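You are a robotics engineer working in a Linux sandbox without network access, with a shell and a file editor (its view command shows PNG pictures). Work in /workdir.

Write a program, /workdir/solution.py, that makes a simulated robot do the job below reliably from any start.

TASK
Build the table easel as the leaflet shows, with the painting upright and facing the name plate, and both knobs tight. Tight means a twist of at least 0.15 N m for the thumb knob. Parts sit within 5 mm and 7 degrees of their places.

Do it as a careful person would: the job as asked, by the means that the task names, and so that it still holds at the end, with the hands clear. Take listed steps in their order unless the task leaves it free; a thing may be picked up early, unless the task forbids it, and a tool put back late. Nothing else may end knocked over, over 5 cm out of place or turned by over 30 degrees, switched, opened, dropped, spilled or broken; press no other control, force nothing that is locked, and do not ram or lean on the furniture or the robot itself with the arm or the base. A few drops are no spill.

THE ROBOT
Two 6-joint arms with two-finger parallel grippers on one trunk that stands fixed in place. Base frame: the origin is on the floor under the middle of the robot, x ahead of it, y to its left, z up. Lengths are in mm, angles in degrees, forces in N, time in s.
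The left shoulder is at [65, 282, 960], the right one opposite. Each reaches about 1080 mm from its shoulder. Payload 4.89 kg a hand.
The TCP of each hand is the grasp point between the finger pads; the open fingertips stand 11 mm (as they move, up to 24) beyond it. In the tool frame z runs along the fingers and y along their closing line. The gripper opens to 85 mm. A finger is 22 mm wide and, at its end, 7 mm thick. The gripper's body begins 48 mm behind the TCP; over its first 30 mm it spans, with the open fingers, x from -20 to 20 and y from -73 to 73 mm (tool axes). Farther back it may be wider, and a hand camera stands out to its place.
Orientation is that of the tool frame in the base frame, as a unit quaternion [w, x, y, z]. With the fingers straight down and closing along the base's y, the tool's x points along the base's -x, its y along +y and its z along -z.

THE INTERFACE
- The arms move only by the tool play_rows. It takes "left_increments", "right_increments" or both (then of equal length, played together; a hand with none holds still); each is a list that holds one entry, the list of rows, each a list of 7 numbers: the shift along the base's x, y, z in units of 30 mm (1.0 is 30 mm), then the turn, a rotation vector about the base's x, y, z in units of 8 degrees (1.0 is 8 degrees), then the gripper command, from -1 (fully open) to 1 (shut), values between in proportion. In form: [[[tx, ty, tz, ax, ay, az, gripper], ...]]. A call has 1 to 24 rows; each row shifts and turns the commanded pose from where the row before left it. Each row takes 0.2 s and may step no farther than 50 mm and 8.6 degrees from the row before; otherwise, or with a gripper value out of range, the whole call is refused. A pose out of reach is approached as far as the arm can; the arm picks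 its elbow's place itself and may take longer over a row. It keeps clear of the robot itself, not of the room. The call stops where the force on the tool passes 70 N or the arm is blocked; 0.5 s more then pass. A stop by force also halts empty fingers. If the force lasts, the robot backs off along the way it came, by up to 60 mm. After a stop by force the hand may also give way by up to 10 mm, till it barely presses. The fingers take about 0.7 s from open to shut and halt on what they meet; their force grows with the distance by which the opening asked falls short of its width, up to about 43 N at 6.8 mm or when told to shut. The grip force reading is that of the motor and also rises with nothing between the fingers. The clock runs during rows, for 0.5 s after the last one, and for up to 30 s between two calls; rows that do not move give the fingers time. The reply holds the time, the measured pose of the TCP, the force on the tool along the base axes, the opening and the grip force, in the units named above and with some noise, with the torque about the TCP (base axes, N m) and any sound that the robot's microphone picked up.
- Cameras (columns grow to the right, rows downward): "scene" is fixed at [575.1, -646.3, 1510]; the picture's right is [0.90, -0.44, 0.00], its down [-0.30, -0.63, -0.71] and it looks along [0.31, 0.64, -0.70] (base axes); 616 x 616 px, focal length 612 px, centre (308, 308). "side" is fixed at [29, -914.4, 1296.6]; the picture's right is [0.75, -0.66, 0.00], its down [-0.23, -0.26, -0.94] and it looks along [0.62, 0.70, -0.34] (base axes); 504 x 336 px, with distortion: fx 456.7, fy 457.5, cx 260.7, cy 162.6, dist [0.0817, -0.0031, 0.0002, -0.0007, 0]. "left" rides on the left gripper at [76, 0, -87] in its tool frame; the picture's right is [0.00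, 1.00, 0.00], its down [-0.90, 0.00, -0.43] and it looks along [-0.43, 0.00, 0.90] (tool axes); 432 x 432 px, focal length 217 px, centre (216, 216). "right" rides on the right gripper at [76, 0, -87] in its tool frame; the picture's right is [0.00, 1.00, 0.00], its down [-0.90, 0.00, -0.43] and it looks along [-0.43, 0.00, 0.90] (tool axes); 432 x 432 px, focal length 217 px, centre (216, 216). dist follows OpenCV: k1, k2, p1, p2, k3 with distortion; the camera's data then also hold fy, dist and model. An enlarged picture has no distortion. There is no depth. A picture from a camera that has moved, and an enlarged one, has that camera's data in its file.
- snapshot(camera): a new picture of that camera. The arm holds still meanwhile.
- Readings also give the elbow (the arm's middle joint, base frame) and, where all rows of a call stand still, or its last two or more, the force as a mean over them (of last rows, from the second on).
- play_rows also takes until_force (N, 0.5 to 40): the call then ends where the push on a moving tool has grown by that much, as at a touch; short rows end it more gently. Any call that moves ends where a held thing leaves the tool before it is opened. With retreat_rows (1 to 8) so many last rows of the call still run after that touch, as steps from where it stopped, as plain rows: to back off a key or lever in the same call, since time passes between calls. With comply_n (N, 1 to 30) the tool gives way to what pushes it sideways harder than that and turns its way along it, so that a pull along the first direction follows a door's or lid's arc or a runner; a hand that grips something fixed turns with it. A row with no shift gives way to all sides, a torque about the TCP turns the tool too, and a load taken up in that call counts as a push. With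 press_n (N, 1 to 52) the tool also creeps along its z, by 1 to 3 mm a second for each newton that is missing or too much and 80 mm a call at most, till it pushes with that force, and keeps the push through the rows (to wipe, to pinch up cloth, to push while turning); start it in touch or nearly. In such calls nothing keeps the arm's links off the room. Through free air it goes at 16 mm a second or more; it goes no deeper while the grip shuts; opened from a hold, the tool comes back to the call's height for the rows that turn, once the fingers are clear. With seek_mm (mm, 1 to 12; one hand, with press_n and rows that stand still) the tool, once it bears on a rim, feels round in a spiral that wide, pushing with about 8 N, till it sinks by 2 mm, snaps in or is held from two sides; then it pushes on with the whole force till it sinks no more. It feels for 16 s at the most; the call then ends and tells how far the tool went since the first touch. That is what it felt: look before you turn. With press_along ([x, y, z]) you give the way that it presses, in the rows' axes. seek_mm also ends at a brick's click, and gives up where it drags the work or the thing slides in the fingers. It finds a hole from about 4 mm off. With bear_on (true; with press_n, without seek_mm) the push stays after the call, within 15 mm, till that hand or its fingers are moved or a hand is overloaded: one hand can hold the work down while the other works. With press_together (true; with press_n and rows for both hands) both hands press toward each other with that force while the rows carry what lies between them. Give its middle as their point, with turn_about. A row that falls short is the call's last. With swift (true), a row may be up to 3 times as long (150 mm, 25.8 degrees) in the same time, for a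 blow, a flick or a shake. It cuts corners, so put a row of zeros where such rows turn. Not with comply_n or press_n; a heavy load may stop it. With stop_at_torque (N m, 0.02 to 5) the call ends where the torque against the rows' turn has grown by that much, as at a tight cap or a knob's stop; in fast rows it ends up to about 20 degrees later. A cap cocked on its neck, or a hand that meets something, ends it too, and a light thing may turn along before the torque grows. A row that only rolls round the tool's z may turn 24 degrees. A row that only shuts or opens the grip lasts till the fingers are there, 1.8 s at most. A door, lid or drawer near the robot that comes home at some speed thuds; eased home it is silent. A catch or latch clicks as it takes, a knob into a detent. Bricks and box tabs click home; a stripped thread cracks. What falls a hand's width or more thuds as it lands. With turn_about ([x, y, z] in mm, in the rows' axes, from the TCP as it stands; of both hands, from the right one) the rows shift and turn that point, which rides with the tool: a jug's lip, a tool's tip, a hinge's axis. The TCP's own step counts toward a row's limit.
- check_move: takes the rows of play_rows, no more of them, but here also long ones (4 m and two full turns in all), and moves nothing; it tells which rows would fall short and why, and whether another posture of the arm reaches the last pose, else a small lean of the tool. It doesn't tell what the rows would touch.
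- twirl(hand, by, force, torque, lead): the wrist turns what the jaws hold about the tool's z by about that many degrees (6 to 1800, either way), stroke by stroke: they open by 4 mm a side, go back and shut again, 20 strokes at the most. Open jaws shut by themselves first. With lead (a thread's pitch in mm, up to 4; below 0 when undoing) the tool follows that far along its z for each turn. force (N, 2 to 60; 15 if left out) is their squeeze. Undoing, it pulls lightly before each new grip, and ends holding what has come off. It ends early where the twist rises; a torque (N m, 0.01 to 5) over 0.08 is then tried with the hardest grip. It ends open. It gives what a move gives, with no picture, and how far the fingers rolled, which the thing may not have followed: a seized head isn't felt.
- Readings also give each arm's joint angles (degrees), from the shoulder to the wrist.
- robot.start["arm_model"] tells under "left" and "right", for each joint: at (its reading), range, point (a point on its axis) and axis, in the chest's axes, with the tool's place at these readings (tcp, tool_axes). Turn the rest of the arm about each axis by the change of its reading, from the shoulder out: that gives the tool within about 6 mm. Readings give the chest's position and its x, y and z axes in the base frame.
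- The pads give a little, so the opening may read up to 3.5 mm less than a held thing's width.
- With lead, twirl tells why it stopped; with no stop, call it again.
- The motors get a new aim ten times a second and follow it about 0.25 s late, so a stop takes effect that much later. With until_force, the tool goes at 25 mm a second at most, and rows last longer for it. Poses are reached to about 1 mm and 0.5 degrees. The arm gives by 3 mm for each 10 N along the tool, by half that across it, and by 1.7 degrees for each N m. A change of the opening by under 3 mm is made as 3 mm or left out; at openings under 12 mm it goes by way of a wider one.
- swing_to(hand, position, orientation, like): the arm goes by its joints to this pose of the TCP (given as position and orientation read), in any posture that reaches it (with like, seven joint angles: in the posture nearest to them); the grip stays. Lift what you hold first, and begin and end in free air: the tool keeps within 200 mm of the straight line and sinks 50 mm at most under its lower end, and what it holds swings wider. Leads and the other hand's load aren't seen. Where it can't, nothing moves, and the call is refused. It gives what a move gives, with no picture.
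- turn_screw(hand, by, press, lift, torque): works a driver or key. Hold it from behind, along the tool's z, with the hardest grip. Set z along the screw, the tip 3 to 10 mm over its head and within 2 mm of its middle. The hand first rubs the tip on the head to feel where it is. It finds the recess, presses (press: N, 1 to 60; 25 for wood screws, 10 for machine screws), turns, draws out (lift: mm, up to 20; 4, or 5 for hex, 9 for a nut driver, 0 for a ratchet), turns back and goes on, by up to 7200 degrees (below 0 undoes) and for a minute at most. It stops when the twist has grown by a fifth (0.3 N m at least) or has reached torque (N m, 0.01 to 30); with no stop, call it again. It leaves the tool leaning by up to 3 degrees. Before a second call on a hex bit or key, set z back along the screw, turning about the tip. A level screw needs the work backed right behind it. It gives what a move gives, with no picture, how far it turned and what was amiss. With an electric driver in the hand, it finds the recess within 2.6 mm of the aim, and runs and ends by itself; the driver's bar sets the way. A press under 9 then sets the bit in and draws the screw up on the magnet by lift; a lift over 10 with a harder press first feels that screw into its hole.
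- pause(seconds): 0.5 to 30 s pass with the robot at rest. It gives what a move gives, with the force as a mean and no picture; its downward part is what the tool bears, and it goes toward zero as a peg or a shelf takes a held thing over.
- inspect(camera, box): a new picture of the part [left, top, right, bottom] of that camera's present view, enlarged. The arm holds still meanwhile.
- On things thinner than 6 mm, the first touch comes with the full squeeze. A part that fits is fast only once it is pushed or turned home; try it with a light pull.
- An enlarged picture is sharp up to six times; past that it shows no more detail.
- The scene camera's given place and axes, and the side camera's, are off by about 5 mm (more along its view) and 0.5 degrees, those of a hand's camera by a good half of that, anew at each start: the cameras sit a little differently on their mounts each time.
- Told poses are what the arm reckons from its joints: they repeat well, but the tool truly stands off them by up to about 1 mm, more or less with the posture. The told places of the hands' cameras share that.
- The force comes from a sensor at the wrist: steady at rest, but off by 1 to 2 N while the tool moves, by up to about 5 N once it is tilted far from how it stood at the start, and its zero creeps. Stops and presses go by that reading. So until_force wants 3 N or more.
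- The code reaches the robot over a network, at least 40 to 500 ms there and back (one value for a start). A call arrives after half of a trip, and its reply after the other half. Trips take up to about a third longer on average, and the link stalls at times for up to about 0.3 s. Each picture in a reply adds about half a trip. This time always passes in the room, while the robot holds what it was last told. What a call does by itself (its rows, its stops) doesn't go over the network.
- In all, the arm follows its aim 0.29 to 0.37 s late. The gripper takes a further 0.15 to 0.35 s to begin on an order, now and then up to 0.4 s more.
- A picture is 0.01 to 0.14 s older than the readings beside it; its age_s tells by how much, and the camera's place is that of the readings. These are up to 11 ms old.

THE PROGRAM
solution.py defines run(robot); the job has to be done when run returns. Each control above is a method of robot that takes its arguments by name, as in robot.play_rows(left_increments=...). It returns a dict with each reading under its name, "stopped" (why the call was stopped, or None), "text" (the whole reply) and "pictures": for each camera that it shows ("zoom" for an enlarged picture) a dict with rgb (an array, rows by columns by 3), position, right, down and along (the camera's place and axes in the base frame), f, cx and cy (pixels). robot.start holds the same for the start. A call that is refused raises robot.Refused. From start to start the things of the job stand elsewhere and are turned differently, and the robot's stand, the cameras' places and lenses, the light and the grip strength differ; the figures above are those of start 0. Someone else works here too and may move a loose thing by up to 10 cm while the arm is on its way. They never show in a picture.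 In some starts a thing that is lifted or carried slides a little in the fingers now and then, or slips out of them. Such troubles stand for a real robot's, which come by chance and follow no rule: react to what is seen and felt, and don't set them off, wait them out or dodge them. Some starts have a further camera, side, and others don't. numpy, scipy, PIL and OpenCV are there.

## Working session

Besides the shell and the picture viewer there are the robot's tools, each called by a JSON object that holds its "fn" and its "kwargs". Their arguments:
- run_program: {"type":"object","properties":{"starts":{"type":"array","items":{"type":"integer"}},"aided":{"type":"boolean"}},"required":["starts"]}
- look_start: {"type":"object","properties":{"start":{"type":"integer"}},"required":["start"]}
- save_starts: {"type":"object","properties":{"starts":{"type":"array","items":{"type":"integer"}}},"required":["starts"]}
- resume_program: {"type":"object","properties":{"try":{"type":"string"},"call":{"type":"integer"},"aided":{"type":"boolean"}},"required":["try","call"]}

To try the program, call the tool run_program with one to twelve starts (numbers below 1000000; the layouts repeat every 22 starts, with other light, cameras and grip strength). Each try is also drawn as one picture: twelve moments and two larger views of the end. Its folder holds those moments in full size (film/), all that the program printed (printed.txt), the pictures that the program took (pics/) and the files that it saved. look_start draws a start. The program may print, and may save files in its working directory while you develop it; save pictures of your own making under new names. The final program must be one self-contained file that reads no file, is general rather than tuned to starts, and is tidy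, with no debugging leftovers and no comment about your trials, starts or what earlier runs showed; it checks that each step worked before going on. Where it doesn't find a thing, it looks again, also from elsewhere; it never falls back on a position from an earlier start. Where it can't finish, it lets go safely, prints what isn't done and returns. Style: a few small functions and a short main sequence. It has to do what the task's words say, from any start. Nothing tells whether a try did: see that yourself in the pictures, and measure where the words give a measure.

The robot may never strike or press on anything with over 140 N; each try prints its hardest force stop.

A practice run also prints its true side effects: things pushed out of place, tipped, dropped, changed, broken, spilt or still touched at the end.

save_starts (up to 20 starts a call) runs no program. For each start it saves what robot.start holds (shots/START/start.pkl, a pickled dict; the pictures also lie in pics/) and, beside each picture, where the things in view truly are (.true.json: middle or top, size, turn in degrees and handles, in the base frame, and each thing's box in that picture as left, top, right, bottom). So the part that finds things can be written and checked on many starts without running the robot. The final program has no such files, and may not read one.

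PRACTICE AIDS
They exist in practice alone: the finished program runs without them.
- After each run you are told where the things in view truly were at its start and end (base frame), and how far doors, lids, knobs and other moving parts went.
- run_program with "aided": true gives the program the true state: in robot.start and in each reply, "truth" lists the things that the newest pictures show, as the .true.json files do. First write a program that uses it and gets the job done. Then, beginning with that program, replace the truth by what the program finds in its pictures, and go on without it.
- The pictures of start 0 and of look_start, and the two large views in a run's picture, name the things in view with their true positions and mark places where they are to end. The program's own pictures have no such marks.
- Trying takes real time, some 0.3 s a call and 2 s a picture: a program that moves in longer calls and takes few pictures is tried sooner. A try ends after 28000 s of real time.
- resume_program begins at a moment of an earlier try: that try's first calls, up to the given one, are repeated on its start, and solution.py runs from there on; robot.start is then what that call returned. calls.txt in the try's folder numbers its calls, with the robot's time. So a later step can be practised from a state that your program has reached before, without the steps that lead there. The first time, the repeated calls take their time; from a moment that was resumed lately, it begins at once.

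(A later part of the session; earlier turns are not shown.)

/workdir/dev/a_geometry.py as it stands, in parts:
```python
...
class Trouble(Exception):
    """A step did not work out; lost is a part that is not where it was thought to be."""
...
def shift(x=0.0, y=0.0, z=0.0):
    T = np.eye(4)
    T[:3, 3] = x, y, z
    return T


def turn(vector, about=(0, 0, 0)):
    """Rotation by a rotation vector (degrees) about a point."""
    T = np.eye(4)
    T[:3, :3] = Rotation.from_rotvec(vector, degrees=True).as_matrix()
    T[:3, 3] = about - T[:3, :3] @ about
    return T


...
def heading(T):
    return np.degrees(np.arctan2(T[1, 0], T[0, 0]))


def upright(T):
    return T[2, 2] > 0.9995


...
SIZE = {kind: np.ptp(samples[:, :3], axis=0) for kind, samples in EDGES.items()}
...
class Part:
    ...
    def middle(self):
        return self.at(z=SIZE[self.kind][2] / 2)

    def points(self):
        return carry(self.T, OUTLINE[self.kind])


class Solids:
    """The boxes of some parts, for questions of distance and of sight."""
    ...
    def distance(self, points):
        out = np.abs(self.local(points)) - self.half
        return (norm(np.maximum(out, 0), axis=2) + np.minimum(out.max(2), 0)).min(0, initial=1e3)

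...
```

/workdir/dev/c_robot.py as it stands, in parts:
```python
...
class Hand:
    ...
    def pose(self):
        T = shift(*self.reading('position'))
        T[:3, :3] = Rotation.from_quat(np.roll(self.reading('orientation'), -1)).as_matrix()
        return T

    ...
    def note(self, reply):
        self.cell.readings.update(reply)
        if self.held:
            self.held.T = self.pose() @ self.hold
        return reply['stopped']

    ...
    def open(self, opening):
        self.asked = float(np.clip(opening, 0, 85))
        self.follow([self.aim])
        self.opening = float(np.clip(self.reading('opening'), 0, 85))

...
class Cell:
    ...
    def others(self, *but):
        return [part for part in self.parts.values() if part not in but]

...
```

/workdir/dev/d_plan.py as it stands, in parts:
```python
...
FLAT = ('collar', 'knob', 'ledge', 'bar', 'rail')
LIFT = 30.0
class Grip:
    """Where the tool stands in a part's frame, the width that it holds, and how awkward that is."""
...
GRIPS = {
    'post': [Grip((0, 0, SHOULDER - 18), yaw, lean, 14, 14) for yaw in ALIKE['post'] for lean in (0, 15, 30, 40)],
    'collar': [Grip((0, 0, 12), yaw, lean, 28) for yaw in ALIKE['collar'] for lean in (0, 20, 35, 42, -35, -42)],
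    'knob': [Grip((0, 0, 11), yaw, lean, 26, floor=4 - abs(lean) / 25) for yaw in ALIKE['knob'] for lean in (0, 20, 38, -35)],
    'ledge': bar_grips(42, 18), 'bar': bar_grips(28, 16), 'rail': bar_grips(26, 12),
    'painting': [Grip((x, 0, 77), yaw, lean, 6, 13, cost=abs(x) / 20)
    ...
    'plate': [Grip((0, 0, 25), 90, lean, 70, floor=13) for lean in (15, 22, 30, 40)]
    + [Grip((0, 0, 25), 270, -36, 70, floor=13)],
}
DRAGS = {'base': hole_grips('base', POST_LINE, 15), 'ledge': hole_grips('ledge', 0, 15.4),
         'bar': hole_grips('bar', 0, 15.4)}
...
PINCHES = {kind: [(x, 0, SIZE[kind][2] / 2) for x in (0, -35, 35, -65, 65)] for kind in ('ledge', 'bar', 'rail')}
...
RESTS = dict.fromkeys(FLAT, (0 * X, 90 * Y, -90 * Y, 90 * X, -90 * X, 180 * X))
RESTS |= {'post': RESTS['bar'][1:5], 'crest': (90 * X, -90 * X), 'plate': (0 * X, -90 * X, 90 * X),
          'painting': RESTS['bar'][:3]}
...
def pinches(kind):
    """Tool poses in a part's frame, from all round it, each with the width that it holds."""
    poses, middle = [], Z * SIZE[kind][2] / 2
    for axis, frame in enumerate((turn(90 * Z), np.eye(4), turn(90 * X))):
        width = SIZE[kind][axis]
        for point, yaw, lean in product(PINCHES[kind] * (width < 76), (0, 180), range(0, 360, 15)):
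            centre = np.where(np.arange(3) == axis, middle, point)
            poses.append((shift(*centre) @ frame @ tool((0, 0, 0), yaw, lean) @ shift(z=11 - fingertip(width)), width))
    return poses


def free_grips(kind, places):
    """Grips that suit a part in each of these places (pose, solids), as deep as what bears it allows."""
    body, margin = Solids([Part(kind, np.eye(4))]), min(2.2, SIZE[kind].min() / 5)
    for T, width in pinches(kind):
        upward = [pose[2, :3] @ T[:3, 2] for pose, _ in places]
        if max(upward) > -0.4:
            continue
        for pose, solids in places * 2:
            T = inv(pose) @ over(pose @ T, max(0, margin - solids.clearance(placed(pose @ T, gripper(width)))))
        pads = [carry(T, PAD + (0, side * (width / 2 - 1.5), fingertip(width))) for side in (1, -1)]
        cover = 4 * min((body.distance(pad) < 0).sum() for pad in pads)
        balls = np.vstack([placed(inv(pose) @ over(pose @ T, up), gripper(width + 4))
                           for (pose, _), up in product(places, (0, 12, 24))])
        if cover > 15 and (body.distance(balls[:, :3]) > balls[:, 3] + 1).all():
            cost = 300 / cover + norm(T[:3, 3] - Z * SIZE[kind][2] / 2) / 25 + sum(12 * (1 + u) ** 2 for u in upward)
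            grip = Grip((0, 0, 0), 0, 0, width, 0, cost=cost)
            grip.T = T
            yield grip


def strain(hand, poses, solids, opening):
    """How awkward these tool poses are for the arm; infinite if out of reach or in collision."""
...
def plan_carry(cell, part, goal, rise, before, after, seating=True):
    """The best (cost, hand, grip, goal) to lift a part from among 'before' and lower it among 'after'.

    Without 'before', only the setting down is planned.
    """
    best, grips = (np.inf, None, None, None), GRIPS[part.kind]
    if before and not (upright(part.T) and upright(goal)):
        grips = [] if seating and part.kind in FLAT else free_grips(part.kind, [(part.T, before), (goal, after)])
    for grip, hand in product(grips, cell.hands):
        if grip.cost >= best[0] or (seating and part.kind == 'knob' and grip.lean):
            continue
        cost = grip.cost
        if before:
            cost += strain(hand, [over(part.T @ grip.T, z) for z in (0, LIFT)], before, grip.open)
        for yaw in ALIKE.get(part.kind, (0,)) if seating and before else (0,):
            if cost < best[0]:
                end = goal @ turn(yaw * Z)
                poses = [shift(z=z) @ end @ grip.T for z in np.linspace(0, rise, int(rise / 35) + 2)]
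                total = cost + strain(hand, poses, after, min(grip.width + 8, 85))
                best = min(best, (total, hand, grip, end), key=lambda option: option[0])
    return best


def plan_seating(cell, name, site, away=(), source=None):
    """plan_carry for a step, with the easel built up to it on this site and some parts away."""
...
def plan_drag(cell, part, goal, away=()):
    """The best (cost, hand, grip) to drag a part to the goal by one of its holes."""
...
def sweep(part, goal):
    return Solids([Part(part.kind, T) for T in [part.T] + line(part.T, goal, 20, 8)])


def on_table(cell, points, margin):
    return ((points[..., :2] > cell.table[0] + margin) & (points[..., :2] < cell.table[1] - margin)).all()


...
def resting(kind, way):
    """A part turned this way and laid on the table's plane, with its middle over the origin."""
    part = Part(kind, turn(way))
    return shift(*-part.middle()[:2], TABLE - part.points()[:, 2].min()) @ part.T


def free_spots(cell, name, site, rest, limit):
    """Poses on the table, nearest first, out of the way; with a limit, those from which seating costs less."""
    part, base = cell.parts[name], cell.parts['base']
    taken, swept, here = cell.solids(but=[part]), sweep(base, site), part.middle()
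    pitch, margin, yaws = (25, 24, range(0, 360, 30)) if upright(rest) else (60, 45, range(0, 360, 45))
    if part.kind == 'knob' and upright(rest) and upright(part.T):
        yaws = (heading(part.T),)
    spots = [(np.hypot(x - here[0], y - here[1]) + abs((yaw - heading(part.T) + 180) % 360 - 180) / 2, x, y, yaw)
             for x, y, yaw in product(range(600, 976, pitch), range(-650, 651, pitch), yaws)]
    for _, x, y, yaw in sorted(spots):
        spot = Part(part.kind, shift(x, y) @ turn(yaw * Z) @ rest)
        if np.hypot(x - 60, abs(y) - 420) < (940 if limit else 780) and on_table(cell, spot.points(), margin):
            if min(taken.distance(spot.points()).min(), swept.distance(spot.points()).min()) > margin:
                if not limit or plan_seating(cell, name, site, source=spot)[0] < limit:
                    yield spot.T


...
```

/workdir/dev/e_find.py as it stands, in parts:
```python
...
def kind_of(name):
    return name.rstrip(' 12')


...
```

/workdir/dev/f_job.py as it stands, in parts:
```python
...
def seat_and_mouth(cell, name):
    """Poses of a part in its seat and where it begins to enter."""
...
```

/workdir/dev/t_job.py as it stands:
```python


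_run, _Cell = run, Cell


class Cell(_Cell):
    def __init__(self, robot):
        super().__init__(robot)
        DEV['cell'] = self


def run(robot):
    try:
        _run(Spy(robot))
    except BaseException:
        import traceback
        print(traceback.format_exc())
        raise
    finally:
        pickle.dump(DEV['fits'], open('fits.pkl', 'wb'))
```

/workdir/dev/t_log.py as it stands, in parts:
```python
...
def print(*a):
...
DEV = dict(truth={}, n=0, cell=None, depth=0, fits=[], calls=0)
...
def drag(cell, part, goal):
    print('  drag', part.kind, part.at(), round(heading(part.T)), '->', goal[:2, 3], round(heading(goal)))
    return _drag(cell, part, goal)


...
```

```bash
cd /workdir/dev; python - <<'E'
s=open('d_plan.py').read()
s=s.replace("product(PINCHES[kind] * (width < 76), (0, 180)","product(PINCHES[kind] if width < 76 else [], (0, 180)")
open('d_plan.py','w').write(s)
E
(timeout 550 python o_right.py 1 020_start47:post_1 020_start40:post_2 020_start47:collar_1 020_start47:knob_1 020_start47:crest 020_start40:crest > /tmp/a.txt 2>&1 & timeout 550 python o_right.py 1 020_start47:plate 020_start47:ledge 020_start47:rail 020_start47:painting > /tmp/b.txt 2>&1; wait); cat /tmp/a.txt /tmp/b.txt
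```

```text
post 1 [90.  0.  0.] [872. 100.] SEAT l c5 w14 -45>45 0s
post 1 [90.  0.  0.] [780. 230.] [l c2 w14 15>15 tilt 90 [906. 124.]] SEAT l c6 w14 45>-45 0s
post 2 [90.  0.  0.] [844. 179.] SEAT r c13 w14 -45>45 0s
post 2 [90.  0.  0.] [849.   3.] SEAT l c6 w14 -30>60 0s
collar 1 [90.  0.  0.] [650. 265.] [l c4 w28 -45>45 tilt 0 [675. 275.]] SEAT r c5 w28 35>35 1s
collar 1 [90.  0.  0.] [765. 181.] [l c3 w20 45>-45 tilt 90 [773. 197.]] [l c5 w28 30>-60 tilt 0 [775. 200.]] SEAT l c5 w28 35>35 60s
knob 1 [90.  0.  0.] [ 686. -304.] [r c7 w26 -45>45 tilt 0 [ 700. -300.]] SEAT r c0 w26 0>0 0s
knob 1 [90.  0.  0.] [ 712. -309.] [r c7 w26 45>-45 tilt 0 [ 700. -325.]] SEAT r c0 w26 0>0 0s
knob 1 [180.   0.   0.] [ 647. -290.] [r c7 w26 45>-45 tilt 90 [ 720. -300.]] [r c7 w26 45>-45 tilt 0 [ 725. -300.]] SEAT r c0 w26 0>0 0s
knob 1 [180.   0.   0.] [ 727. -171.] [l c7 w26 45>-45 tilt 90 [ 710. -170.]] [r c7 w26 -45>45 tilt 0 [ 725. -175.]] SEAT r c0 w26 0>0 0s
knob 1 [45.  0.  0.] [ 735. -366.] [r c5 w26 30>-15 tilt 0 [ 725. -375.]] SEAT r c0 w26 0>0 0s
knob 1 [45.  0.  0.] [ 646. -201.] [r c5 w26 15>-30 tilt 0 [ 675. -200.]] SEAT r c0 w26 0>0 0s
knob 1 [130.   0.   0.] [ 734. -371.] [r c5 w26 -10>30 tilt 90 [ 713. -343.]] [r c7 w26 -45>45 tilt 0 [ 725. -350.]] SEAT r c0 w26 0>0 4s
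knob 1 [130.   0.   0.] [ 744. -325.] [r c5 w26 10>-30 tilt 90 [ 730. -350.]] [r c7 w26 45>-45 tilt 0 [ 725. -350.]] SEAT r c0 w26 0>0 5s
crest [90.  0.  0.] [853. 172.] SEAT l c8 w50 45>-45 0s
crest [90.  0.  0.] [798. 226.] [l c3 w50 0>0 tilt 90 [759. 271.]] SEAT l c7 w50 -30>60 0s
crest [90.  0.  0.] [886. 150.] [l c3 w61 0>0 tilt 90 [921. 169.]] SEAT l c8 w50 30>-60 0s
crest [90.  0.  0.] [668. 210.] SEAT l c7 w50 -30>60 0s
plate [90.  0.  0.] [ 711. -181.] [r c5 w34 0>0 tilt 90 [ 720. -187.]] [r c5 w34 0>0 tilt 90 [ 720. -187.]] [r c5 w34 0>0 tilt 90 [ 720. -187.]] [r c5 w34 0>0 tilt 90 [ 720. -187.]] 35s
plate [90.  0.  0.] [ 748. -189.] [r c17 w70 -30>60 tilt 0 [ 750. -175.]] SEAT r c5 w70 22>22 0s
plate [-90.  -0.  -0.] [ 744. -157.] [r c4 w70 0>0 tilt 90 [ 720. -247.]] SEAT r c16 w70 -30>60 0s
plate [-90.  -0.  -0.] [ 757. -169.] [r c6 w34 -15>-15 tilt 90 [ 720. -247.]] SEAT r c16 w70 -30>60 0s
plate [180.   0.   0.] [ 768. -155.] STUCK 11s
plate [180.   0.   0.] [ 766. -188.] [r c17 w70 60>-30 tilt 90 [ 720. -213.]] [r c11 w70 -60>30 tilt 0 [ 725. -225.]] SEAT r c3 w70 22>22 3s
plate [0. 0. 0.] [ 766. -136.] STUCK 12s
plate [0. 0. 0.] [ 762. -170.] SEAT r c5 w70 22>22 0s
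ledge [90.  0.  0.] [992. -38.] [l c6 w18 60>-30 tilt 90 [786. 196.]] [l c5 w42 45>-45 tilt 0 [775. 200.]] SEAT l c2 w42 0>0 1s
ledge [90.  0.  0.] [946.  40.] [l c4 w18 60>-30 tilt 90 [786. 196.]] [l c5 w42 45>-45 tilt 0 [775. 200.]] SEAT l c2 w42 0>0 1s
ledge [180.   0.   0.] [911.  72.] [l c2 w42 0>0 tilt 180 [780. 250.]] [l c6 w42 -60>30 tilt 90 [786. 244.]] [l c4 w42 45>-45 tilt 0 [775. 250.]] SEAT l c2 w42 0>0 10s
ledge [180.   0.   0.] [929.  39.] [l c6 w42 45>-45 tilt 90 [774. 184.]] [l c4 w42 -45>45 tilt 0 [775. 200.]] SEAT l c2 w42 0>0 4s
ledge [ 0. 20.  0.] [924.  27.] [l c3 w42 25>45 tilt 0 [900.  25.]] SEAT l c5 w42 -15>-15 0s
ledge [ 0. 20.  0.] [914.  48.] [l c2 w42 20>0 tilt 0 [900.  50.]] SEAT l c4 w42 -15>-15 0s
rail [90.  0.  0.] [ 719. -141.] [r c6 w12 60>-30 tilt 90 [ 716. -166.]] [r c6 w26 -45>45 tilt 0 [ 725. -225.]] SEAT r c1 w26 0>0 0s
rail [90.  0.  0.] [ 737. -247.] [r c3 w12 45>-45 tilt 90 [ 716. -226.]] [r c6 w26 -45>45 tilt 0 [ 725. -225.]] SEAT r c1 w26 0>0 0s
rail [180.   0.   0.] [ 755. -287.] [r c6 w26 45>-45 tilt 90 [ 724. -294.]] [r c6 w26 45>-45 tilt 0 [ 725. -300.]] SEAT r c1 w26 0>0 0s
rail [180.   0.   0.] [ 687. -103.] [r c6 w26 30>-60 tilt 90 [ 724. -174.]] [r c6 w26 45>-45 tilt 0 [ 725. -225.]] SEAT r c1 w26 0>0 0s
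rail [ 0. 20.  0.] [ 768. -175.] [r c2 w26 20>0 tilt 0 [ 725. -225.]] SEAT r c1 w26 0>0 0s
rail [ 0. 20.  0.] [ 750. -255.] [r c2 w26 20>0 tilt 0 [ 750. -250.]] SEAT r c1 w26 0>0 0s
painting [0. 0. 0.] [837. -12.] SEAT r c3 w6 0>0 0s
painting [0. 0. 0.] [ 984. -235.] SEAT r c2 w6 15>15 0s
painting [70.  0.  0.] [924.  42.] STUCK 0s
painting [70.  0.  0.] [ 942. -107.] STUCK 0s
```

```bash
cd /workdir/dev; cat > ed.py <<'E'
def sub(f, old, new, n=1):
    s=open(f).read()
    assert s.count(old)>=1, (f, old)
    open(f,'w').write(s.replace(old,new) if n==0 else s.replace(old,new,n))
def between(f, a, b, new):
    s=open(f).read(); i=s.index(a); j=s.index(b,i) if b else len(s)
    open(f,'w').write(s[:i]+new+s[j:])
E
python - <<'E'
from ed import *
between('d_plan.py','def free_spots',None,'''def free_spots(cell, part, site, rest):
    """A part at places on the table, nearest first, that are out of the way."""
    taken, swept, here = cell.solids(but=[part]), sweep(cell.parts['base'], site), part.middle()
    pitch, margin, yaws = (25, 24, range(0, 360, 30)) if upright(rest) else (60, 45, range(0, 360, 45))
    if part.kind == 'knob' and upright(rest) and upright(part.T):
        yaws = (heading(part.T),)
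    spots = [(np.hypot(x - here[0], y - here[1]) + abs((yaw - heading(part.T) + 180) % 360 - 180) / 2, x, y, yaw)
             for x, y, yaw in product(range(600, 976, pitch), range(-650, 651, pitch), yaws)]
    for _, x, y, yaw in sorted(spots):
        spot = Part(part.kind, shift(x, y) @ turn(yaw * Z) @ rest)
        if np.hypot(x - 60, abs(y) - 420) < 940 and on_table(cell, spot.points(), margin):
            if min(taken.distance(spot.points()).min(), swept.distance(spot.points()).min()) > margin:
                yield spot


def can_turn(cell, part, rest, solids):
    """Whether a hand can take the part so as to lay it down in this way."""
    grips = free_grips(part.kind, [(part.T, solids), (rest, Solids([]))])
    return any(strain(hand, [part.T @ grip.T], solids, grip.open) < np.inf for grip in grips for hand in cell.hands)


def plan_relocation(cell, name, site):
    """The (spot, hand, grip) that brings a part nearest to being seated; no hand means a drag."""
    part, solids = cell.parts[name], cell.solids(but=[cell.parts[name]])
    outlines = np.vstack([other.points() for other in cell.others(part)])
    rests = [resting(part.kind, way) for way in RESTS[part.kind]]
    rests = [rest for rest in rests if (upright(rest) and upright(part.T)) or can_turn(cell, part, rest, solids)]
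    wishes = (lambda spot: upright(spot.T) and plan_seating(cell, name, site, source=spot)[0] < 9,
              lambda spot: plan_seating(cell, name, site, source=spot)[1],
              lambda spot: not upright(spot.T) and can_turn(cell, spot, resting(part.kind, 0 * X), solids),
              lambda spot: norm(spot.middle() - part.middle()) > 50 and norm(spot.middle()[:2] - (60, 0)) < 800)
    for wish, rest in product(wishes, rests):
        for spot in islice(filter(wish, free_spots(cell, part, site, rest)), 150):
            _, hand, grip, _ = plan_carry(cell, part, spot.T, LIFT, solids, solids, seating=False)
            if hand or (part.kind in DRAGS and upright(part.T) and upright(spot.T)
                        and sweep(part, spot.T).distance(outlines).min() > 8 and plan_drag(cell, part, spot.T)[1]):
                return spot.T, hand, grip
    raise Trouble(f'the {name} is out of reach')
''')
sub('d_plan.py',"""    + [Grip((0, 0, 25), 270, -36, 70, floor=13)],""","""    + [Grip((0, 0, 25), 270, -36, 70, floor=13)] + [Grip((0, 0, 22), yaw, 0, 6, 8, cost=9) for yaw in (0, 180)],""")
sub('d_plan.py',"'plate': (0 * X, -90 * X, 90 * X),","'plate': (0 * X, -90 * X, 90 * X, 180 * X),")
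E
cat > t_force.py <<'E'

_insert = insert
DEV['dropped'] = set()


def insert(hand, name, yaw):
    cell = hand.cell
    rng = DEV.setdefault('rng', np.random.default_rng(int(abs(cell.robot.start['left_position'][0] * 10 + cell.robot.start['right_position'][1] * 1000))))
    if name not in DEV['dropped'] and rng.random() < CHANCE.get(kind_of(name), 0):
        DEV['dropped'].add(name)
        near = shift(z=22) @ seat_and_mouth(cell, name)[1] @ turn(yaw * Z) @ inv(hand.hold)
        route = hand.route(near)
        k = int(rng.integers(3, max(4, min(12, len(route) - 2))))
        path = ([hand.aim] + route)[:k + 4]
        k = max(1, len(path) - 4)
        rows = [[*(d / 30).tolist(), *(r / 8).tolist(), 1 if i < k else 1 - min(85, hand.opening + 8) / 42.5] for i, (d, r) in enumerate(map(gap, path, path[1:]))]
        hand.note(cell.robot.play_rows(**{f'{hand.name}_increments': [rows]}))
        hand.aim = hand.pose()
        part, hand.held = hand.held, None
        hand.open(85)
        print('FORCED DROP', name, 'row', k, 'of', len(route), part.middle())
        raise Trouble(f'forced drop of {name}', part)
    DEV['dropped'].add(name)
    return _insert(hand, name, yaw)


_see2 = see_through


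def see_through(cell, step, *names):
    _see2(cell, step, *names)
    if names and names[0] == LAST:
        raise Trouble('harness ends here')
E
cat > t_x.py <<'E'

CHANCE = {'post': 1.0, 'collar': 1.0}
LAST = 'collar 1'
E
./build.sh t_truth.py t_log.py t_job.py t_force.py t_x.py
sed -i 's/^def camlean.*/def camlean(T): return (180-tilt(T))*(-1 if T[2,0]>0 else 1)/' o_right.py
(timeout 550 python o_right.py 1 020_start47:plate 020_start47:collar_1 020_start47:knob_1 > /tmp/a.txt 2>&1 & timeout 550 python o_plan.py 0 1 2 3 14 > /tmp/b.txt 2>&1; wait); cat /tmp/a.txt /tmp/b.txt | cut -c1-250
```

```text
1888 ../solution.py
plate [90.  0.  0.] [ 711. -181.] [r c5 w34 0>0 tilt 90 [ 720. -247.]] [r c11 w70 30>-60 tilt 0 [ 725. -225.]] SEAT r c3 w70 22>22 4s
plate [90.  0.  0.] [ 748. -189.] [r c17 w70 -30>60 tilt 0 [ 750. -175.]] SEAT r c5 w70 22>22 0s
plate [-90.  -0.  -0.] [ 744. -157.] [r c4 w70 0>0 tilt 90 [ 720. -247.]] SEAT r c16 w70 -30>60 1s
plate [-90.  -0.  -0.] [ 757. -169.] [r c6 w34 -15>-15 tilt 90 [ 720. -247.]] SEAT r c16 w70 -30>60 0s
plate [180.   0.   0.] [ 768. -155.] [r c1 w6 0>0 tilt 180 [ 720. -170.]] [r c11 w70 -60>30 tilt 90 [ 720. -153.]] [r c11 w70 -60>30 tilt 0 [ 700. -175.]] SEAT r c3 w70 22>22 5s
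plate [180.   0.   0.] [ 766. -188.] [r c17 w70 60>-30 tilt 90 [ 720. -213.]] [r c11 w70 -60>30 tilt 0 [ 725. -225.]] SEAT r c3 w70 22>22 4s
plate [0. 0. 0.] [ 766. -136.] STUCK 10s
plate [0. 0. 0.] [ 762. -170.] SEAT r c5 w70 22>22 0s
collar 1 [90.  0.  0.] [696. 234.] [l c3 w20 45>-45 tilt 90 [713. 243.]] [l c4 w28 -45>45 tilt 0 [725. 250.]] SEAT r c5 w28 35>35 2s
collar 1 [90.  0.  0.] [704. 208.] [l c4 w28 45>-45 tilt 0 [700. 200.]] SEAT r c5 w28 35>35 1s
knob 1 [90.  0.  0.] [ 683. -284.] [r c7 w26 45>-45 tilt 0 [ 675. -275.]] SEAT r c0 w26 0>0 0s
knob 1 [90.  0.  0.] [ 698. -411.] [r c7 w26 -45>45 tilt 0 [ 700. -425.]] SEAT r c0 w26 0>0 0s
knob 1 [180.   0.   0.] [ 728. -151.] [r c7 w26 -45>45 tilt 90 [ 727. -177.]] [r c7 w26 45>-45 tilt 0 [ 725. -175.]] SEAT r c0 w26 0>0 2s
knob 1 [180.   0.   0.] [ 660. -222.] [r c7 w26 45>-45 tilt 90 [ 720. -240.]] [r c8 w26 30>-60 tilt 0 [ 725. -225.]] SEAT r c0 w26 0>0 2s
knob 1 [45.  0.  0.] [ 724. -153.] [r c5 w26 -15>30 tilt 0 [ 725. -150.]] SEAT r c0 w26 0>0 0s
knob 1 [45.  0.  0.] [ 668. -280.] [r c5 w26 -30>15 tilt 0 [ 675. -275.]] SEAT r c0 w26 0>0 0s
knob 1 [130.   0.   0.] [ 749. -196.] [r c5 w26 25>-15 tilt 90 [ 727. -163.]] [r c7 w26 45>-45 tilt 0 [ 725. -175.]] SEAT r c0 w26 0>0 1s
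knob 1 [130.   0.   0.] [ 721. -420.] [r c5 w26 10>-30 tilt 90 [ 727. -403.]] [r c7 w26 45>-45 tilt 0 [ 725. -400.]] SEAT r c0 w26 0>0 1s
0 8s site [720. 100.] 127 from [882. 116.] 172 ['ledge']
     [ledge carry [695. 127.]/-77 -> [775. 350.]/-90 1s] pos:l0/0 pos:l0/0 col:l35/5 [collar 2 carry [1027.  270.]/158 -> [975. 275.]/180 0s] col:l35/5 led:l0/2 pai:r0/1 bar:l0/0 rai:r0/0 [knob 1 carry [937. -51.]/-64 -> [900. -50.]/-64 0s] kno:r0/5 
1 8s site [720. 140.] 135 from [864. 183.] 180 ['ledge', 'rail']
     [ledge carry [696. 137.]/-88 -> [ 625. -125.]/-90 1s] [rail carry [632. 127.]/92 -> [800. 375.]/90 1s] pos:l0/0 pos:l0/0 [collar 1 carry [956. 352.]/113 -> [950. 375.]/90 0s] col:l35/9 col:l35/5 led:l0/2 pai:r15/4 bar:l0/0 rai:l0/0 kno:l0/0 kno:
2 8s site [740.  80.] -67 from [846. 145.] -52 ['ledge']
     [ledge carry [686. 170.]/-95 -> [775. 300.]/-150 1s] pos:l15/2 pos:l15/2 col:r35/5 col:l35/5 led:l0/2 pai:r0/1 bar:l0/0 rai:l0/0 [knob 1 carry [987. -85.]/-119 -> [ 925. -150.]/-119 0s] kno:r0/3 kno:r0/4 cre:l15/3 pla:r22/2
3 11s site [700.  40.] -77 from [811.  48.] -77 []
     pos:l0/0 pos:l0/0 col:l35/5 col:l35/5 [ledge DRAG [1006.   -2.]/100 -> [925.  75.]/90 0s] led:l-15/7 pai:r0/1 bar:l0/0 rai:r0/1 kno:r0/5 kno:r0/0 cre:l0/1 pla:r22/2
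14 12s site [780.   0.] -76 from [803.   2.] -91 []
     pos:l15/2 pos:l0/0 col:r35/5 col:r35/5 [ledge DRAG [976. -22.]/97 -> [925. -75.]/90 0s] led:r-15/7 pai:r0/1 bar:l0/1 rai:r0/1 kno:r0/1 kno:r0/6 cre:l0/1 pla:r22/2
```

```bash
cd /workdir/dev; python - <<'E'
from ed import *
sub('d_plan.py',""" + [Grip((0, 0, 22), yaw, 0, 6, 8, cost=9) for yaw in (0, 180)],""",",")
between('d_plan.py','    best, grips = (np.inf','    for grip, hand in product(grips','''    plain = not before or (upright(part.T) and upright(goal))
    best, grips = (np.inf, None, None, None), GRIPS[part.kind] if plain else []
    if not (seating and (plain or part.kind in FLAT)):
        grips = [*grips, *free_grips(part.kind, [(part.T, before), (goal, after)])]
''')
sub('d_plan.py',"            cost = 300 / cover + norm(T[:3, 3] - Z * SIZE[kind][2] / 2) / 25 + sum(12 * (1 + u) ** 2 for u in upward)\n            grip = Grip((0, 0, 0), 0, 0, width, 0, cost=cost)",
"            cost = 300 / cover + norm(T[:3, 3] - Z * SIZE[kind][2] / 2) / 25 + sum(12 * (1 + u) ** 2 for u in upward)\n            grip = Grip((0, 0, 0), 0, 0, width, 0, cost=cost + 10)")
E
./build.sh t_truth.py t_log.py t_job.py t_force.py t_x.py
(timeout 550 python o_right.py 1 020_start47:plate > /tmp/a.txt 2>&1 & timeout 550 python o_plan.py 3 14 > /tmp/b.txt 2>&1; wait); cat /tmp/a.txt /tmp/b.txt | cut -c1-250
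```

```text
1889 ../solution.py
plate [90.  0.  0.] [ 711. -181.] [r c15 w34 0>0 tilt 90 [ 720. -247.]] [r c21 w70 30>-60 tilt 0 [ 725. -225.]] SEAT r c3 w70 22>22 4s
plate [90.  0.  0.] [ 748. -189.] [r c27 w70 -30>60 tilt 0 [ 750. -175.]] SEAT r c5 w70 22>22 0s
plate [-90.  -0.  -0.] [ 744. -157.] [r c14 w70 0>0 tilt 90 [ 720. -247.]] SEAT r c26 w70 -30>60 1s
plate [-90.  -0.  -0.] [ 757. -169.] [r c16 w34 -15>-15 tilt 90 [ 720. -247.]] SEAT r c26 w70 -30>60 0s
plate [180.   0.   0.] [ 768. -155.] [r c11 w6 0>0 tilt 180 [ 720. -170.]] [r c21 w70 -60>30 tilt 90 [ 720. -153.]] [r c21 w70 -60>30 tilt 0 [ 700. -175.]] SEAT r c3 w70 22>22 5s
plate [180.   0.   0.] [ 766. -188.] [r c27 w70 60>-30 tilt 90 [ 720. -213.]] [r c21 w70 -60>30 tilt 0 [ 725. -225.]] SEAT r c3 w70 22>22 4s
plate [0. 0. 0.] [ 766. -136.] [r c11 w6 15>15 tilt 0 [ 750. -175.]] SEAT r c5 w70 22>22 0s
plate [0. 0. 0.] [ 762. -170.] SEAT r c5 w70 22>22 0s
3 11s site [700.  40.] -77 from [811.  48.] -77 []
     pos:l0/0 pos:l0/0 col:l35/5 col:l35/5 [ledge carry [1006.   -2.]/100 -> [925.  75.]/90 0s] led:l-15/7 pai:r0/1 bar:l0/0 rai:r0/1 kno:r0/5 kno:r0/0 cre:l0/1 pla:r22/2
14 13s site [780.   0.] -76 from [803.   2.] -91 []
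     pos:l15/2 pos:l0/0 col:r35/5 col:r35/5 [ledge carry [976. -22.]/97 -> [925. -75.]/90 0s] led:r-15/7 pai:r0/1 bar:l0/1 rai:r0/1 kno:r0/1 kno:r0/6 cre:l0/1 pla:r22/2
```

{"fn": "run_program", "kwargs": {"starts": [108,109,110,111,112,113], "aided": true}}

```text
start 108: the program ran to its end; ended at 1634 s after 549 calls; force stops 0; side effects: none; picture: runs/021_start108/film.png
truly, at the start (base frame, mm): easel base middle [878.0, 10.0, 755.0], turned 91.0 degrees; easel post middle [874.0, 334.0, 839.0], turned -76.0 degrees; collar middle [1016.0, 82.0, 750.0], turned 155.0 degrees; easel post middle [900.0, 227.0, 839.0], turned -76.0 degrees; collar middle [619.0, 158.0, 750.0], turned 45.0 degrees; easel ledge middle [744.0, 26.0, 749.0], turned -83.0 degrees; panel painting middle [829.0, -260.0, 791.0], turned -62.0 degrees; clamp bar middle [761.0, 378.0, 748.0], turned 73.0 degrees; top rail middle [699.0, -504.0, 746.0], turned 65.0 degrees; sun crest middle [887.0, 280.0, 787.0], turned -76.0 degrees; stamped name plate middle [767.0, -293.0, 765.0], turned -62.0 degrees; thumb knob middle [868.0, -466.0, 750.0], turned -32.0 degrees; thumb knob middle [656.0, -214.0, 750.0], turned 119.0 degrees; panel block middle [798.0, -277.0, 749.0], turned -62.0 degrees
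truly, at the end (base frame, mm): easel base middle [745.0, -20.0, 755.0], turned 89.0 degrees; easel post middle [736.0, -108.0, 839.0], turned -92.0 degrees; collar middle [1016.0, 82.0, 750.0], turned 155.0 degrees; easel post middle [740.0, 68.0, 839.0], turned 179.0 degrees; collar middle [684.0, 144.0, 754.0], turned -18.0 degrees; easel ledge middle [625.0, 0.0, 749.0], turned -90.0 degrees; panel painting middle [829.0, -260.0, 791.0], turned -62.0 degrees; clamp bar middle [761.0, 378.0, 748.0], turned 73.0 degrees; top rail middle [699.0, -504.0, 746.0], turned 65.0 degrees; sun crest middle [887.0, 280.0, 787.0], turned -76.0 degrees; stamped name plate middle [767.0, -293.0, 765.0], turned -62.0 degrees; thumb knob middle [868.0, -466.0, 750.0], turned -32.0 degrees; thumb knob middle [656.0, -214.0, 750.0], turned 119.0 degrees
Trying again: forced drop of post 1.
Trying again: forced drop of post 2.
Trying again: forced drop of collar 1.
Trying again: the collar is not where it was.
Not done: collar 1, collar 2, ledge, painting, bar, rail, knob 1, knob 2, crest, plate (the collar 1 is lost).

start 109: the program ran to its end; ended at 832 s after 274 calls; force stops 0; side effects: none; picture: runs/021_start109/film.png
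truly, at the start (base frame, mm): easel base middle [871.0, 82.0, 755.0], turned -120.0 degrees; easel post middle [893.0, 381.0, 839.0], turned -96.0 degrees; collar middle [780.0, 308.0, 750.0], turned -154.0 degrees; easel post middle [881.0, 272.0, 839.0], turned -96.0 degrees; collar middle [797.0, 240.0, 750.0], turned 176.0 degrees; easel ledge middle [619.0, 152.0, 749.0], turned 94.0 degrees; panel painting middle [834.0, -221.0, 791.0], turned -96.0 degrees; clamp bar middle [700.0, 243.0, 748.0], turned -99.0 degrees; top rail middle [668.0, -254.0, 746.0], turned 101.0 degrees; sun crest middle [887.0, 327.0, 787.0], turned -96.0 degrees; stamped name plate middle [764.0, -214.0, 765.0], turned -96.0 degrees; thumb knob middle [714.0, -72.0, 750.0], turned 94.0 degrees; thumb knob middle [822.0, -87.0, 750.0], turned -18.0 degrees; panel block middle [799.0, -217.0, 749.0], turned -96.0 degrees
truly, at the end (base frame, mm): easel base middle [720.0, -16.0, 755.0], turned -163.0 degrees; easel post middle [893.0, 381.0, 839.0], turned -96.0 degrees; collar middle [780.0, 308.0, 750.0], turned -154.0 degrees; easel post middle [633.0, 27.0, 747.0], turned -71.0 degrees; collar middle [797.0, 240.0, 750.0], turned 176.0 degrees; easel ledge middle [618.0, 152.0, 749.0], turned 94.0 degrees; panel painting middle [834.0, -221.0, 791.0], turned -96.0 degrees; clamp bar middle [700.0, 243.0, 748.0], turned -99.0 degrees; top rail middle [668.0, -254.0, 746.0], turned 101.0 degrees; sun crest middle [887.0, 327.0, 787.0], turned -96.0 degrees; stamped name plate middle [764.0, -214.0, 765.0], turned -96.0 degrees; thumb knob middle [875.0, -99.0, 750.0], turned 105.0 degrees; thumb knob middle [822.0, -87.0, 750.0], turned -18.0 degrees
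Trying again: forced drop of post 1.
Trying again: the post 1 is out of reach.
Trying again: the post 1 is out of reach.
Trying again: the post 1 is out of reach.
Trying again: the post 1 is out of reach.
Trying again: the post 1 is out of reach.
Not done: post 1, post 2, collar 1, collar 2, ledge, painting, bar, rail, knob 1, knob 2, crest, plate (the same step went wrong six times).

start 110: the program ran to its end; ended at 676 s after 279 calls; force stops 0; side effects: none; picture: runs/021_start110/film.png
truly, at the start (base frame, mm): easel base middle [882.0, 116.0, 755.0], turned 172.0 degrees; easel post middle [880.0, 378.0, 839.0], turned -78.0 degrees; collar middle [870.0, 474.0, 750.0], turned -88.0 degrees; easel post middle [903.0, 271.0, 839.0], turned -78.0 degrees; collar middle [1027.0, 270.0, 750.0], turned 158.0 degrees; easel ledge middle [695.0, 127.0, 749.0], turned -77.0 degrees; panel painting middle [789.0, -150.0, 791.0], turned -114.0 degrees; clamp bar middle [676.0, 407.0, 748.0], turned 75.0 degrees; top rail middle [805.0, -345.0, 746.0], turned 9.0 degrees; sun crest middle [892.0, 325.0, 787.0], turned -78.0 degrees; stamped name plate middle [725.0, -122.0, 765.0], turned -114.0 degrees; thumb knob middle [937.0, -51.0, 750.0], turned -79.0 degrees; thumb knob middle [633.0, -197.0, 750.0], turned -1.0 degrees; panel block middle [757.0, -136.0, 749.0], turned -114.0 degrees; post block middle [892.0, 325.0, 753.0], turned -78.0 degrees
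truly, at the end (base frame, mm): easel base middle [721.0, 100.0, 755.0], turned 126.0 degrees; easel post middle [767.0, 25.0, 839.0], turned -144.0 degrees; collar middle [664.0, 167.0, 780.0], turned 126.0 degrees; easel post middle [664.0, 167.0, 839.0], turned 36.0 degrees; collar middle [1027.0, 270.0, 750.0], turned 158.0 degrees; easel ledge middle [625.0, -50.0, 749.0], turned -90.0 degrees; panel painting middle [789.0, -150.0, 791.0], turned -114.0 degrees; clamp bar middle [676.0, 407.0, 748.0], turned 75.0 degrees; top rail middle [805.0, -345.0, 746.0], turned 9.0 degrees; sun crest middle [892.0, 325.0, 787.0], turned -78.0 degrees; stamped name plate middle [725.0, -122.0, 765.0], turned -114.0 degrees; thumb knob middle [937.0, -51.0, 750.0], turned -79.0 degrees; thumb knob middle [633.0, -197.0, 750.0], turned -1.0 degrees
Trying again: forced drop of post 1.
Trying again: forced drop of post 2.
Trying again: forced drop of collar 1.
Not done: collar 2, ledge, painting, bar, rail, knob 1, knob 2, crest, plate (harness ends here).

start 111: the program ran to its end; ended at 1327 s after 440 calls; force stops 0; side effects: none; picture: runs/021_start111/film.png
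truly, at the start (base frame, mm): easel base middle [864.0, 183.0, 755.0], turned 180.0 degrees; easel post middle [876.0, 416.0, 839.0], turned -85.0 degrees; collar middle [956.0, 352.0, 750.0], turned 113.0 degrees; easel post middle [886.0, 307.0, 839.0], turned -85.0 degrees; collar middle [721.0, 305.0, 750.0], turned 60.0 degrees; easel ledge middle [696.0, 137.0, 749.0], turned -88.0 degrees; panel painting middle [894.0, -77.0, 791.0], turned -79.0 degrees; clamp bar middle [686.0, 487.0, 748.0], turned 80.0 degrees; top rail middle [632.0, 127.0, 746.0], turned 92.0 degrees; sun crest middle [881.0, 361.0, 787.0], turned -85.0 degrees; stamped name plate middle [826.0, -90.0, 765.0], turned -79.0 degrees; thumb knob middle [700.0, -38.0, 750.0], turned -98.0 degrees; thumb knob middle [884.0, -252.0, 750.0], turned -74.0 degrees; panel block middle [860.0, -83.0, 749.0], turned -79.0 degrees
truly, at the end (base frame, mm): easel base middle [702.0, 62.0, 755.0], turned 179.0 degrees; easel post middle [614.0, 56.0, 839.0], turned 179.0 degrees; collar middle [956.0, 352.0, 750.0], turned 113.0 degrees; easel post middle [790.0, 54.0, 839.0], turned -91.0 degrees; collar middle [600.0, 154.0, 750.0], turned 75.0 degrees; easel ledge middle [675.0, -125.0, 749.0], turned -60.0 degrees; panel painting middle [894.0, -77.0, 791.0], turned -79.0 degrees; clamp bar middle [686.0, 487.0, 748.0], turned 80.0 degrees; top rail middle [800.0, 375.0, 746.0], turned 90.0 degrees; sun crest middle [881.0, 361.0, 787.0], turned -85.0 degrees; stamped name plate middle [826.0, -91.0, 765.0], turned -79.0 degrees; thumb knob middle [700.0, -38.0, 750.0], turned -98.0 degrees; thumb knob middle [884.0, -252.0, 750.0], turned -74.0 degrees
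Trying again: forced drop of post 1.
Trying again: the post is not where it was.
Trying again: forced drop of post 2.
Trying again: forced drop of collar 1.
Not done: collar 1, collar 2, ledge, painting, bar, rail, knob 1, knob 2, crest, plate (the collar 1 is lost).

start 112: the program ran to its end; ended at 639 s after 260 calls; force stops 0; side effects: none; picture: runs/021_start112/film.png
truly, at the start (base frame, mm): easel base middle [846.0, 145.0, 755.0], turned -52.0 degrees; easel post middle [980.0, 457.0, 839.0], turned -104.0 degrees; collar middle [701.0, 347.0, 750.0], turned -126.0 degrees; easel post middle [954.0, 350.0, 839.0], turned -104.0 degrees; collar middle [619.0, 174.0, 750.0], turned 65.0 degrees; easel ledge middle [686.0, 170.0, 749.0], turned -95.0 degrees; panel painting middle [857.0, -151.0, 791.0], turned -116.0 degrees; clamp bar middle [810.0, 491.0, 748.0], turned 86.0 degrees; top rail middle [666.0, -136.0, 746.0], turned 107.0 degrees; sun crest middle [967.0, 404.0, 787.0], turned -104.0 degrees; stamped name plate middle [794.0, -121.0, 765.0], turned -116.0 degrees; thumb knob middle [987.0, -85.0, 750.0], turned -134.0 degrees; thumb knob middle [821.0, -312.0, 750.0], turned 45.0 degrees; panel block middle [826.0, -136.0, 749.0], turned -116.0 degrees; post block middle [967.0, 404.0, 753.0], turned -104.0 degrees
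truly, at the end (base frame, mm): easel base middle [740.0, 80.0, 755.0], turned -67.0 degrees; easel post middle [713.0, 164.0, 839.0], turned -157.0 degrees; collar middle [782.0, 1.0, 780.0], turned -157.0 degrees; easel post middle [781.0, 1.0, 839.0], turned -157.0 degrees; collar middle [619.0, 174.0, 750.0], turned 65.0 degrees; easel ledge middle [776.0, 300.0, 749.0], turned -150.0 degrees; panel painting middle [857.0, -151.0, 791.0], turned -116.0 degrees; clamp bar middle [810.0, 491.0, 748.0], turned 86.0 degrees; top rail middle [666.0, -136.0, 746.0], turned 107.0 degrees; sun crest middle [967.0, 404.0, 787.0], turned -104.0 degrees; stamped name plate middle [794.0, -121.0, 765.0], turned -116.0 degrees; thumb knob middle [987.0, -85.0, 750.0], turned -134.0 degrees; thumb knob middle [821.0, -312.0, 750.0], turned 45.0 degrees
Trying again: forced drop of post 1.
Trying again: forced drop of post 2.
Trying again: forced drop of collar 1.
Not done: collar 2, ledge, painting, bar, rail, knob 1, knob 2, crest, plate (harness ends here).

start 113: the program ran to its end; ended at 1402 s after 401 calls; force stops 0; side effects: none; picture: runs/021_start113/film.png
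truly, at the start (base frame, mm): easel base middle [811.0, 48.0, 755.0], turned -77.0 degrees; easel post middle [911.0, 403.0, 839.0], turned -96.0 degrees; collar middle [713.0, 397.0, 750.0], turned -68.0 degrees; easel post middle [899.0, 293.0, 839.0], turned -96.0 degrees; collar middle [701.0, 260.0, 750.0], turned -85.0 degrees; easel ledge middle [1006.0, -2.0, 749.0], turned 100.0 degrees; panel painting middle [895.0, -189.0, 791.0], turned -90.0 degrees; clamp bar middle [825.0, 488.0, 748.0], turned 8.0 degrees; top rail middle [732.0, -206.0, 746.0], turned 110.0 degrees; sun crest middle [905.0, 348.0, 787.0], turned -96.0 degrees; stamped name plate middle [825.0, -189.0, 765.0], turned -90.0 degrees; thumb knob middle [969.0, -284.0, 750.0], turned 154.0 degrees; thumb knob middle [683.0, -399.0, 750.0], turned 11.0 degrees; post block middle [905.0, 348.0, 753.0], turned -96.0 degrees; panel block middle [860.0, -189.0, 749.0], turned -90.0 degrees
truly, at the end (base frame, mm): easel base middle [742.0, 21.0, 755.0], turned -62.0 degrees; easel post middle [789.0, -53.0, 839.0], turned 118.0 degrees; collar middle [713.0, 397.0, 750.0], turned -68.0 degrees; easel post middle [711.0, 168.0, 747.0], turned 121.0 degrees; collar middle [701.0, 260.0, 750.0], turned -85.0 degrees; easel ledge middle [1006.0, -2.0, 749.0], turned 100.0 degrees; panel painting middle [895.0, -189.0, 791.0], turned -90.0 degrees; clamp bar middle [825.0, 488.0, 748.0], turned 8.0 degrees; top rail middle [732.0, -206.0, 746.0], turned 110.0 degrees; sun crest middle [905.0, 348.0, 787.0], turned -96.0 degrees; stamped name plate middle [825.0, -189.0, 765.0], turned -90.0 degrees; thumb knob middle [969.0, -284.0, 750.0], turned 154.0 degrees; thumb knob middle [683.0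, -399.0, 750.0], turned 11.0 degrees
Trying again: forced drop of post 1.
Trying again: the post is not where it was.
Trying again: forced drop of post 2.
Trying again: the post 2 is out of reach.
Trying again: the post 2 is out of reach.
Trying again: the post 2 is out of reach.
Trying again: the post 2 is out of reach.
Not done: post 2, collar 1, collar 2, ledge, painting, bar, rail, knob 1, knob 2, crest, plate (the same step went wrong six times).
```

```bash
cd /workdir; ls; ls dev; wc -l dev/[a-g]_*.py; cat brief.sh; cat dev/build.sh
```

```text
__pycache__
brief.sh
dev
dev_bak1
dev_bak2
dev_bak3
dev_bak4
mont.py
pics
runs
shots
solution.py
start0
a_geometry.py
b_vision.py
build.sh
c_robot.py
d_plan.py
e_find.py
e_lost.py
ed.py
f_job.py
g_main.py
lib.py
o_calib.py
o_d2.py
o_d3.py
o_d4.py
o_dbg.py
o_drop.py
o_fing.py
o_hold.py
o_knob.py
o_lens.py
o_map.py
o_occ.py
o_plan.py
o_refit.py
o_resid.py
o_right.py
o_s.py
o_shape.py
o_shape2.py
o_shape3.py
o_show.py
o_stats.py
o_stud.py
o_tab.py
t_collect.py
t_drop.py
t_force.py
t_job.py
t_log.py
t_resume.py
t_truth.py
t_x.py
tables.pkl
util.py
x0.py
  290 dev/a_geometry.py
  162 dev/b_vision.py
  189 dev/c_robot.py
  264 dev/d_plan.py
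  128 dev/e_find.py
  134 dev/e_lost.py
  399 dev/f_job.py
   46 dev/g_main.py
 1612 total
#!/bin/bash
# brief.sh RUN from-pattern to-pattern
sed -n "/$2/,/${3:-ZZZZ}/p" /workdir/runs/$1/log.txt | grep -v -e "off aim" -e "force on the tool changed" -e "== state lost" | sed 's/np.float64//g; s/  */ /g; s/moved \(\[[^]]*\]\) \[[^]]*\]/mv \1/; s/.size.: \[[^]]*\], //' | awk '/peck/{printf "%s%s", (p?" ":"  pecks "), $NF; p=1; next} {if(p)print ""; p=0; print}' | cut -c1-150
#!/bin/bash
cd /workdir/dev; cat [a-h]_*.py "$@" > ../solution.py; python -m py_compile ../solution.py && wc -l ../solution.py
```

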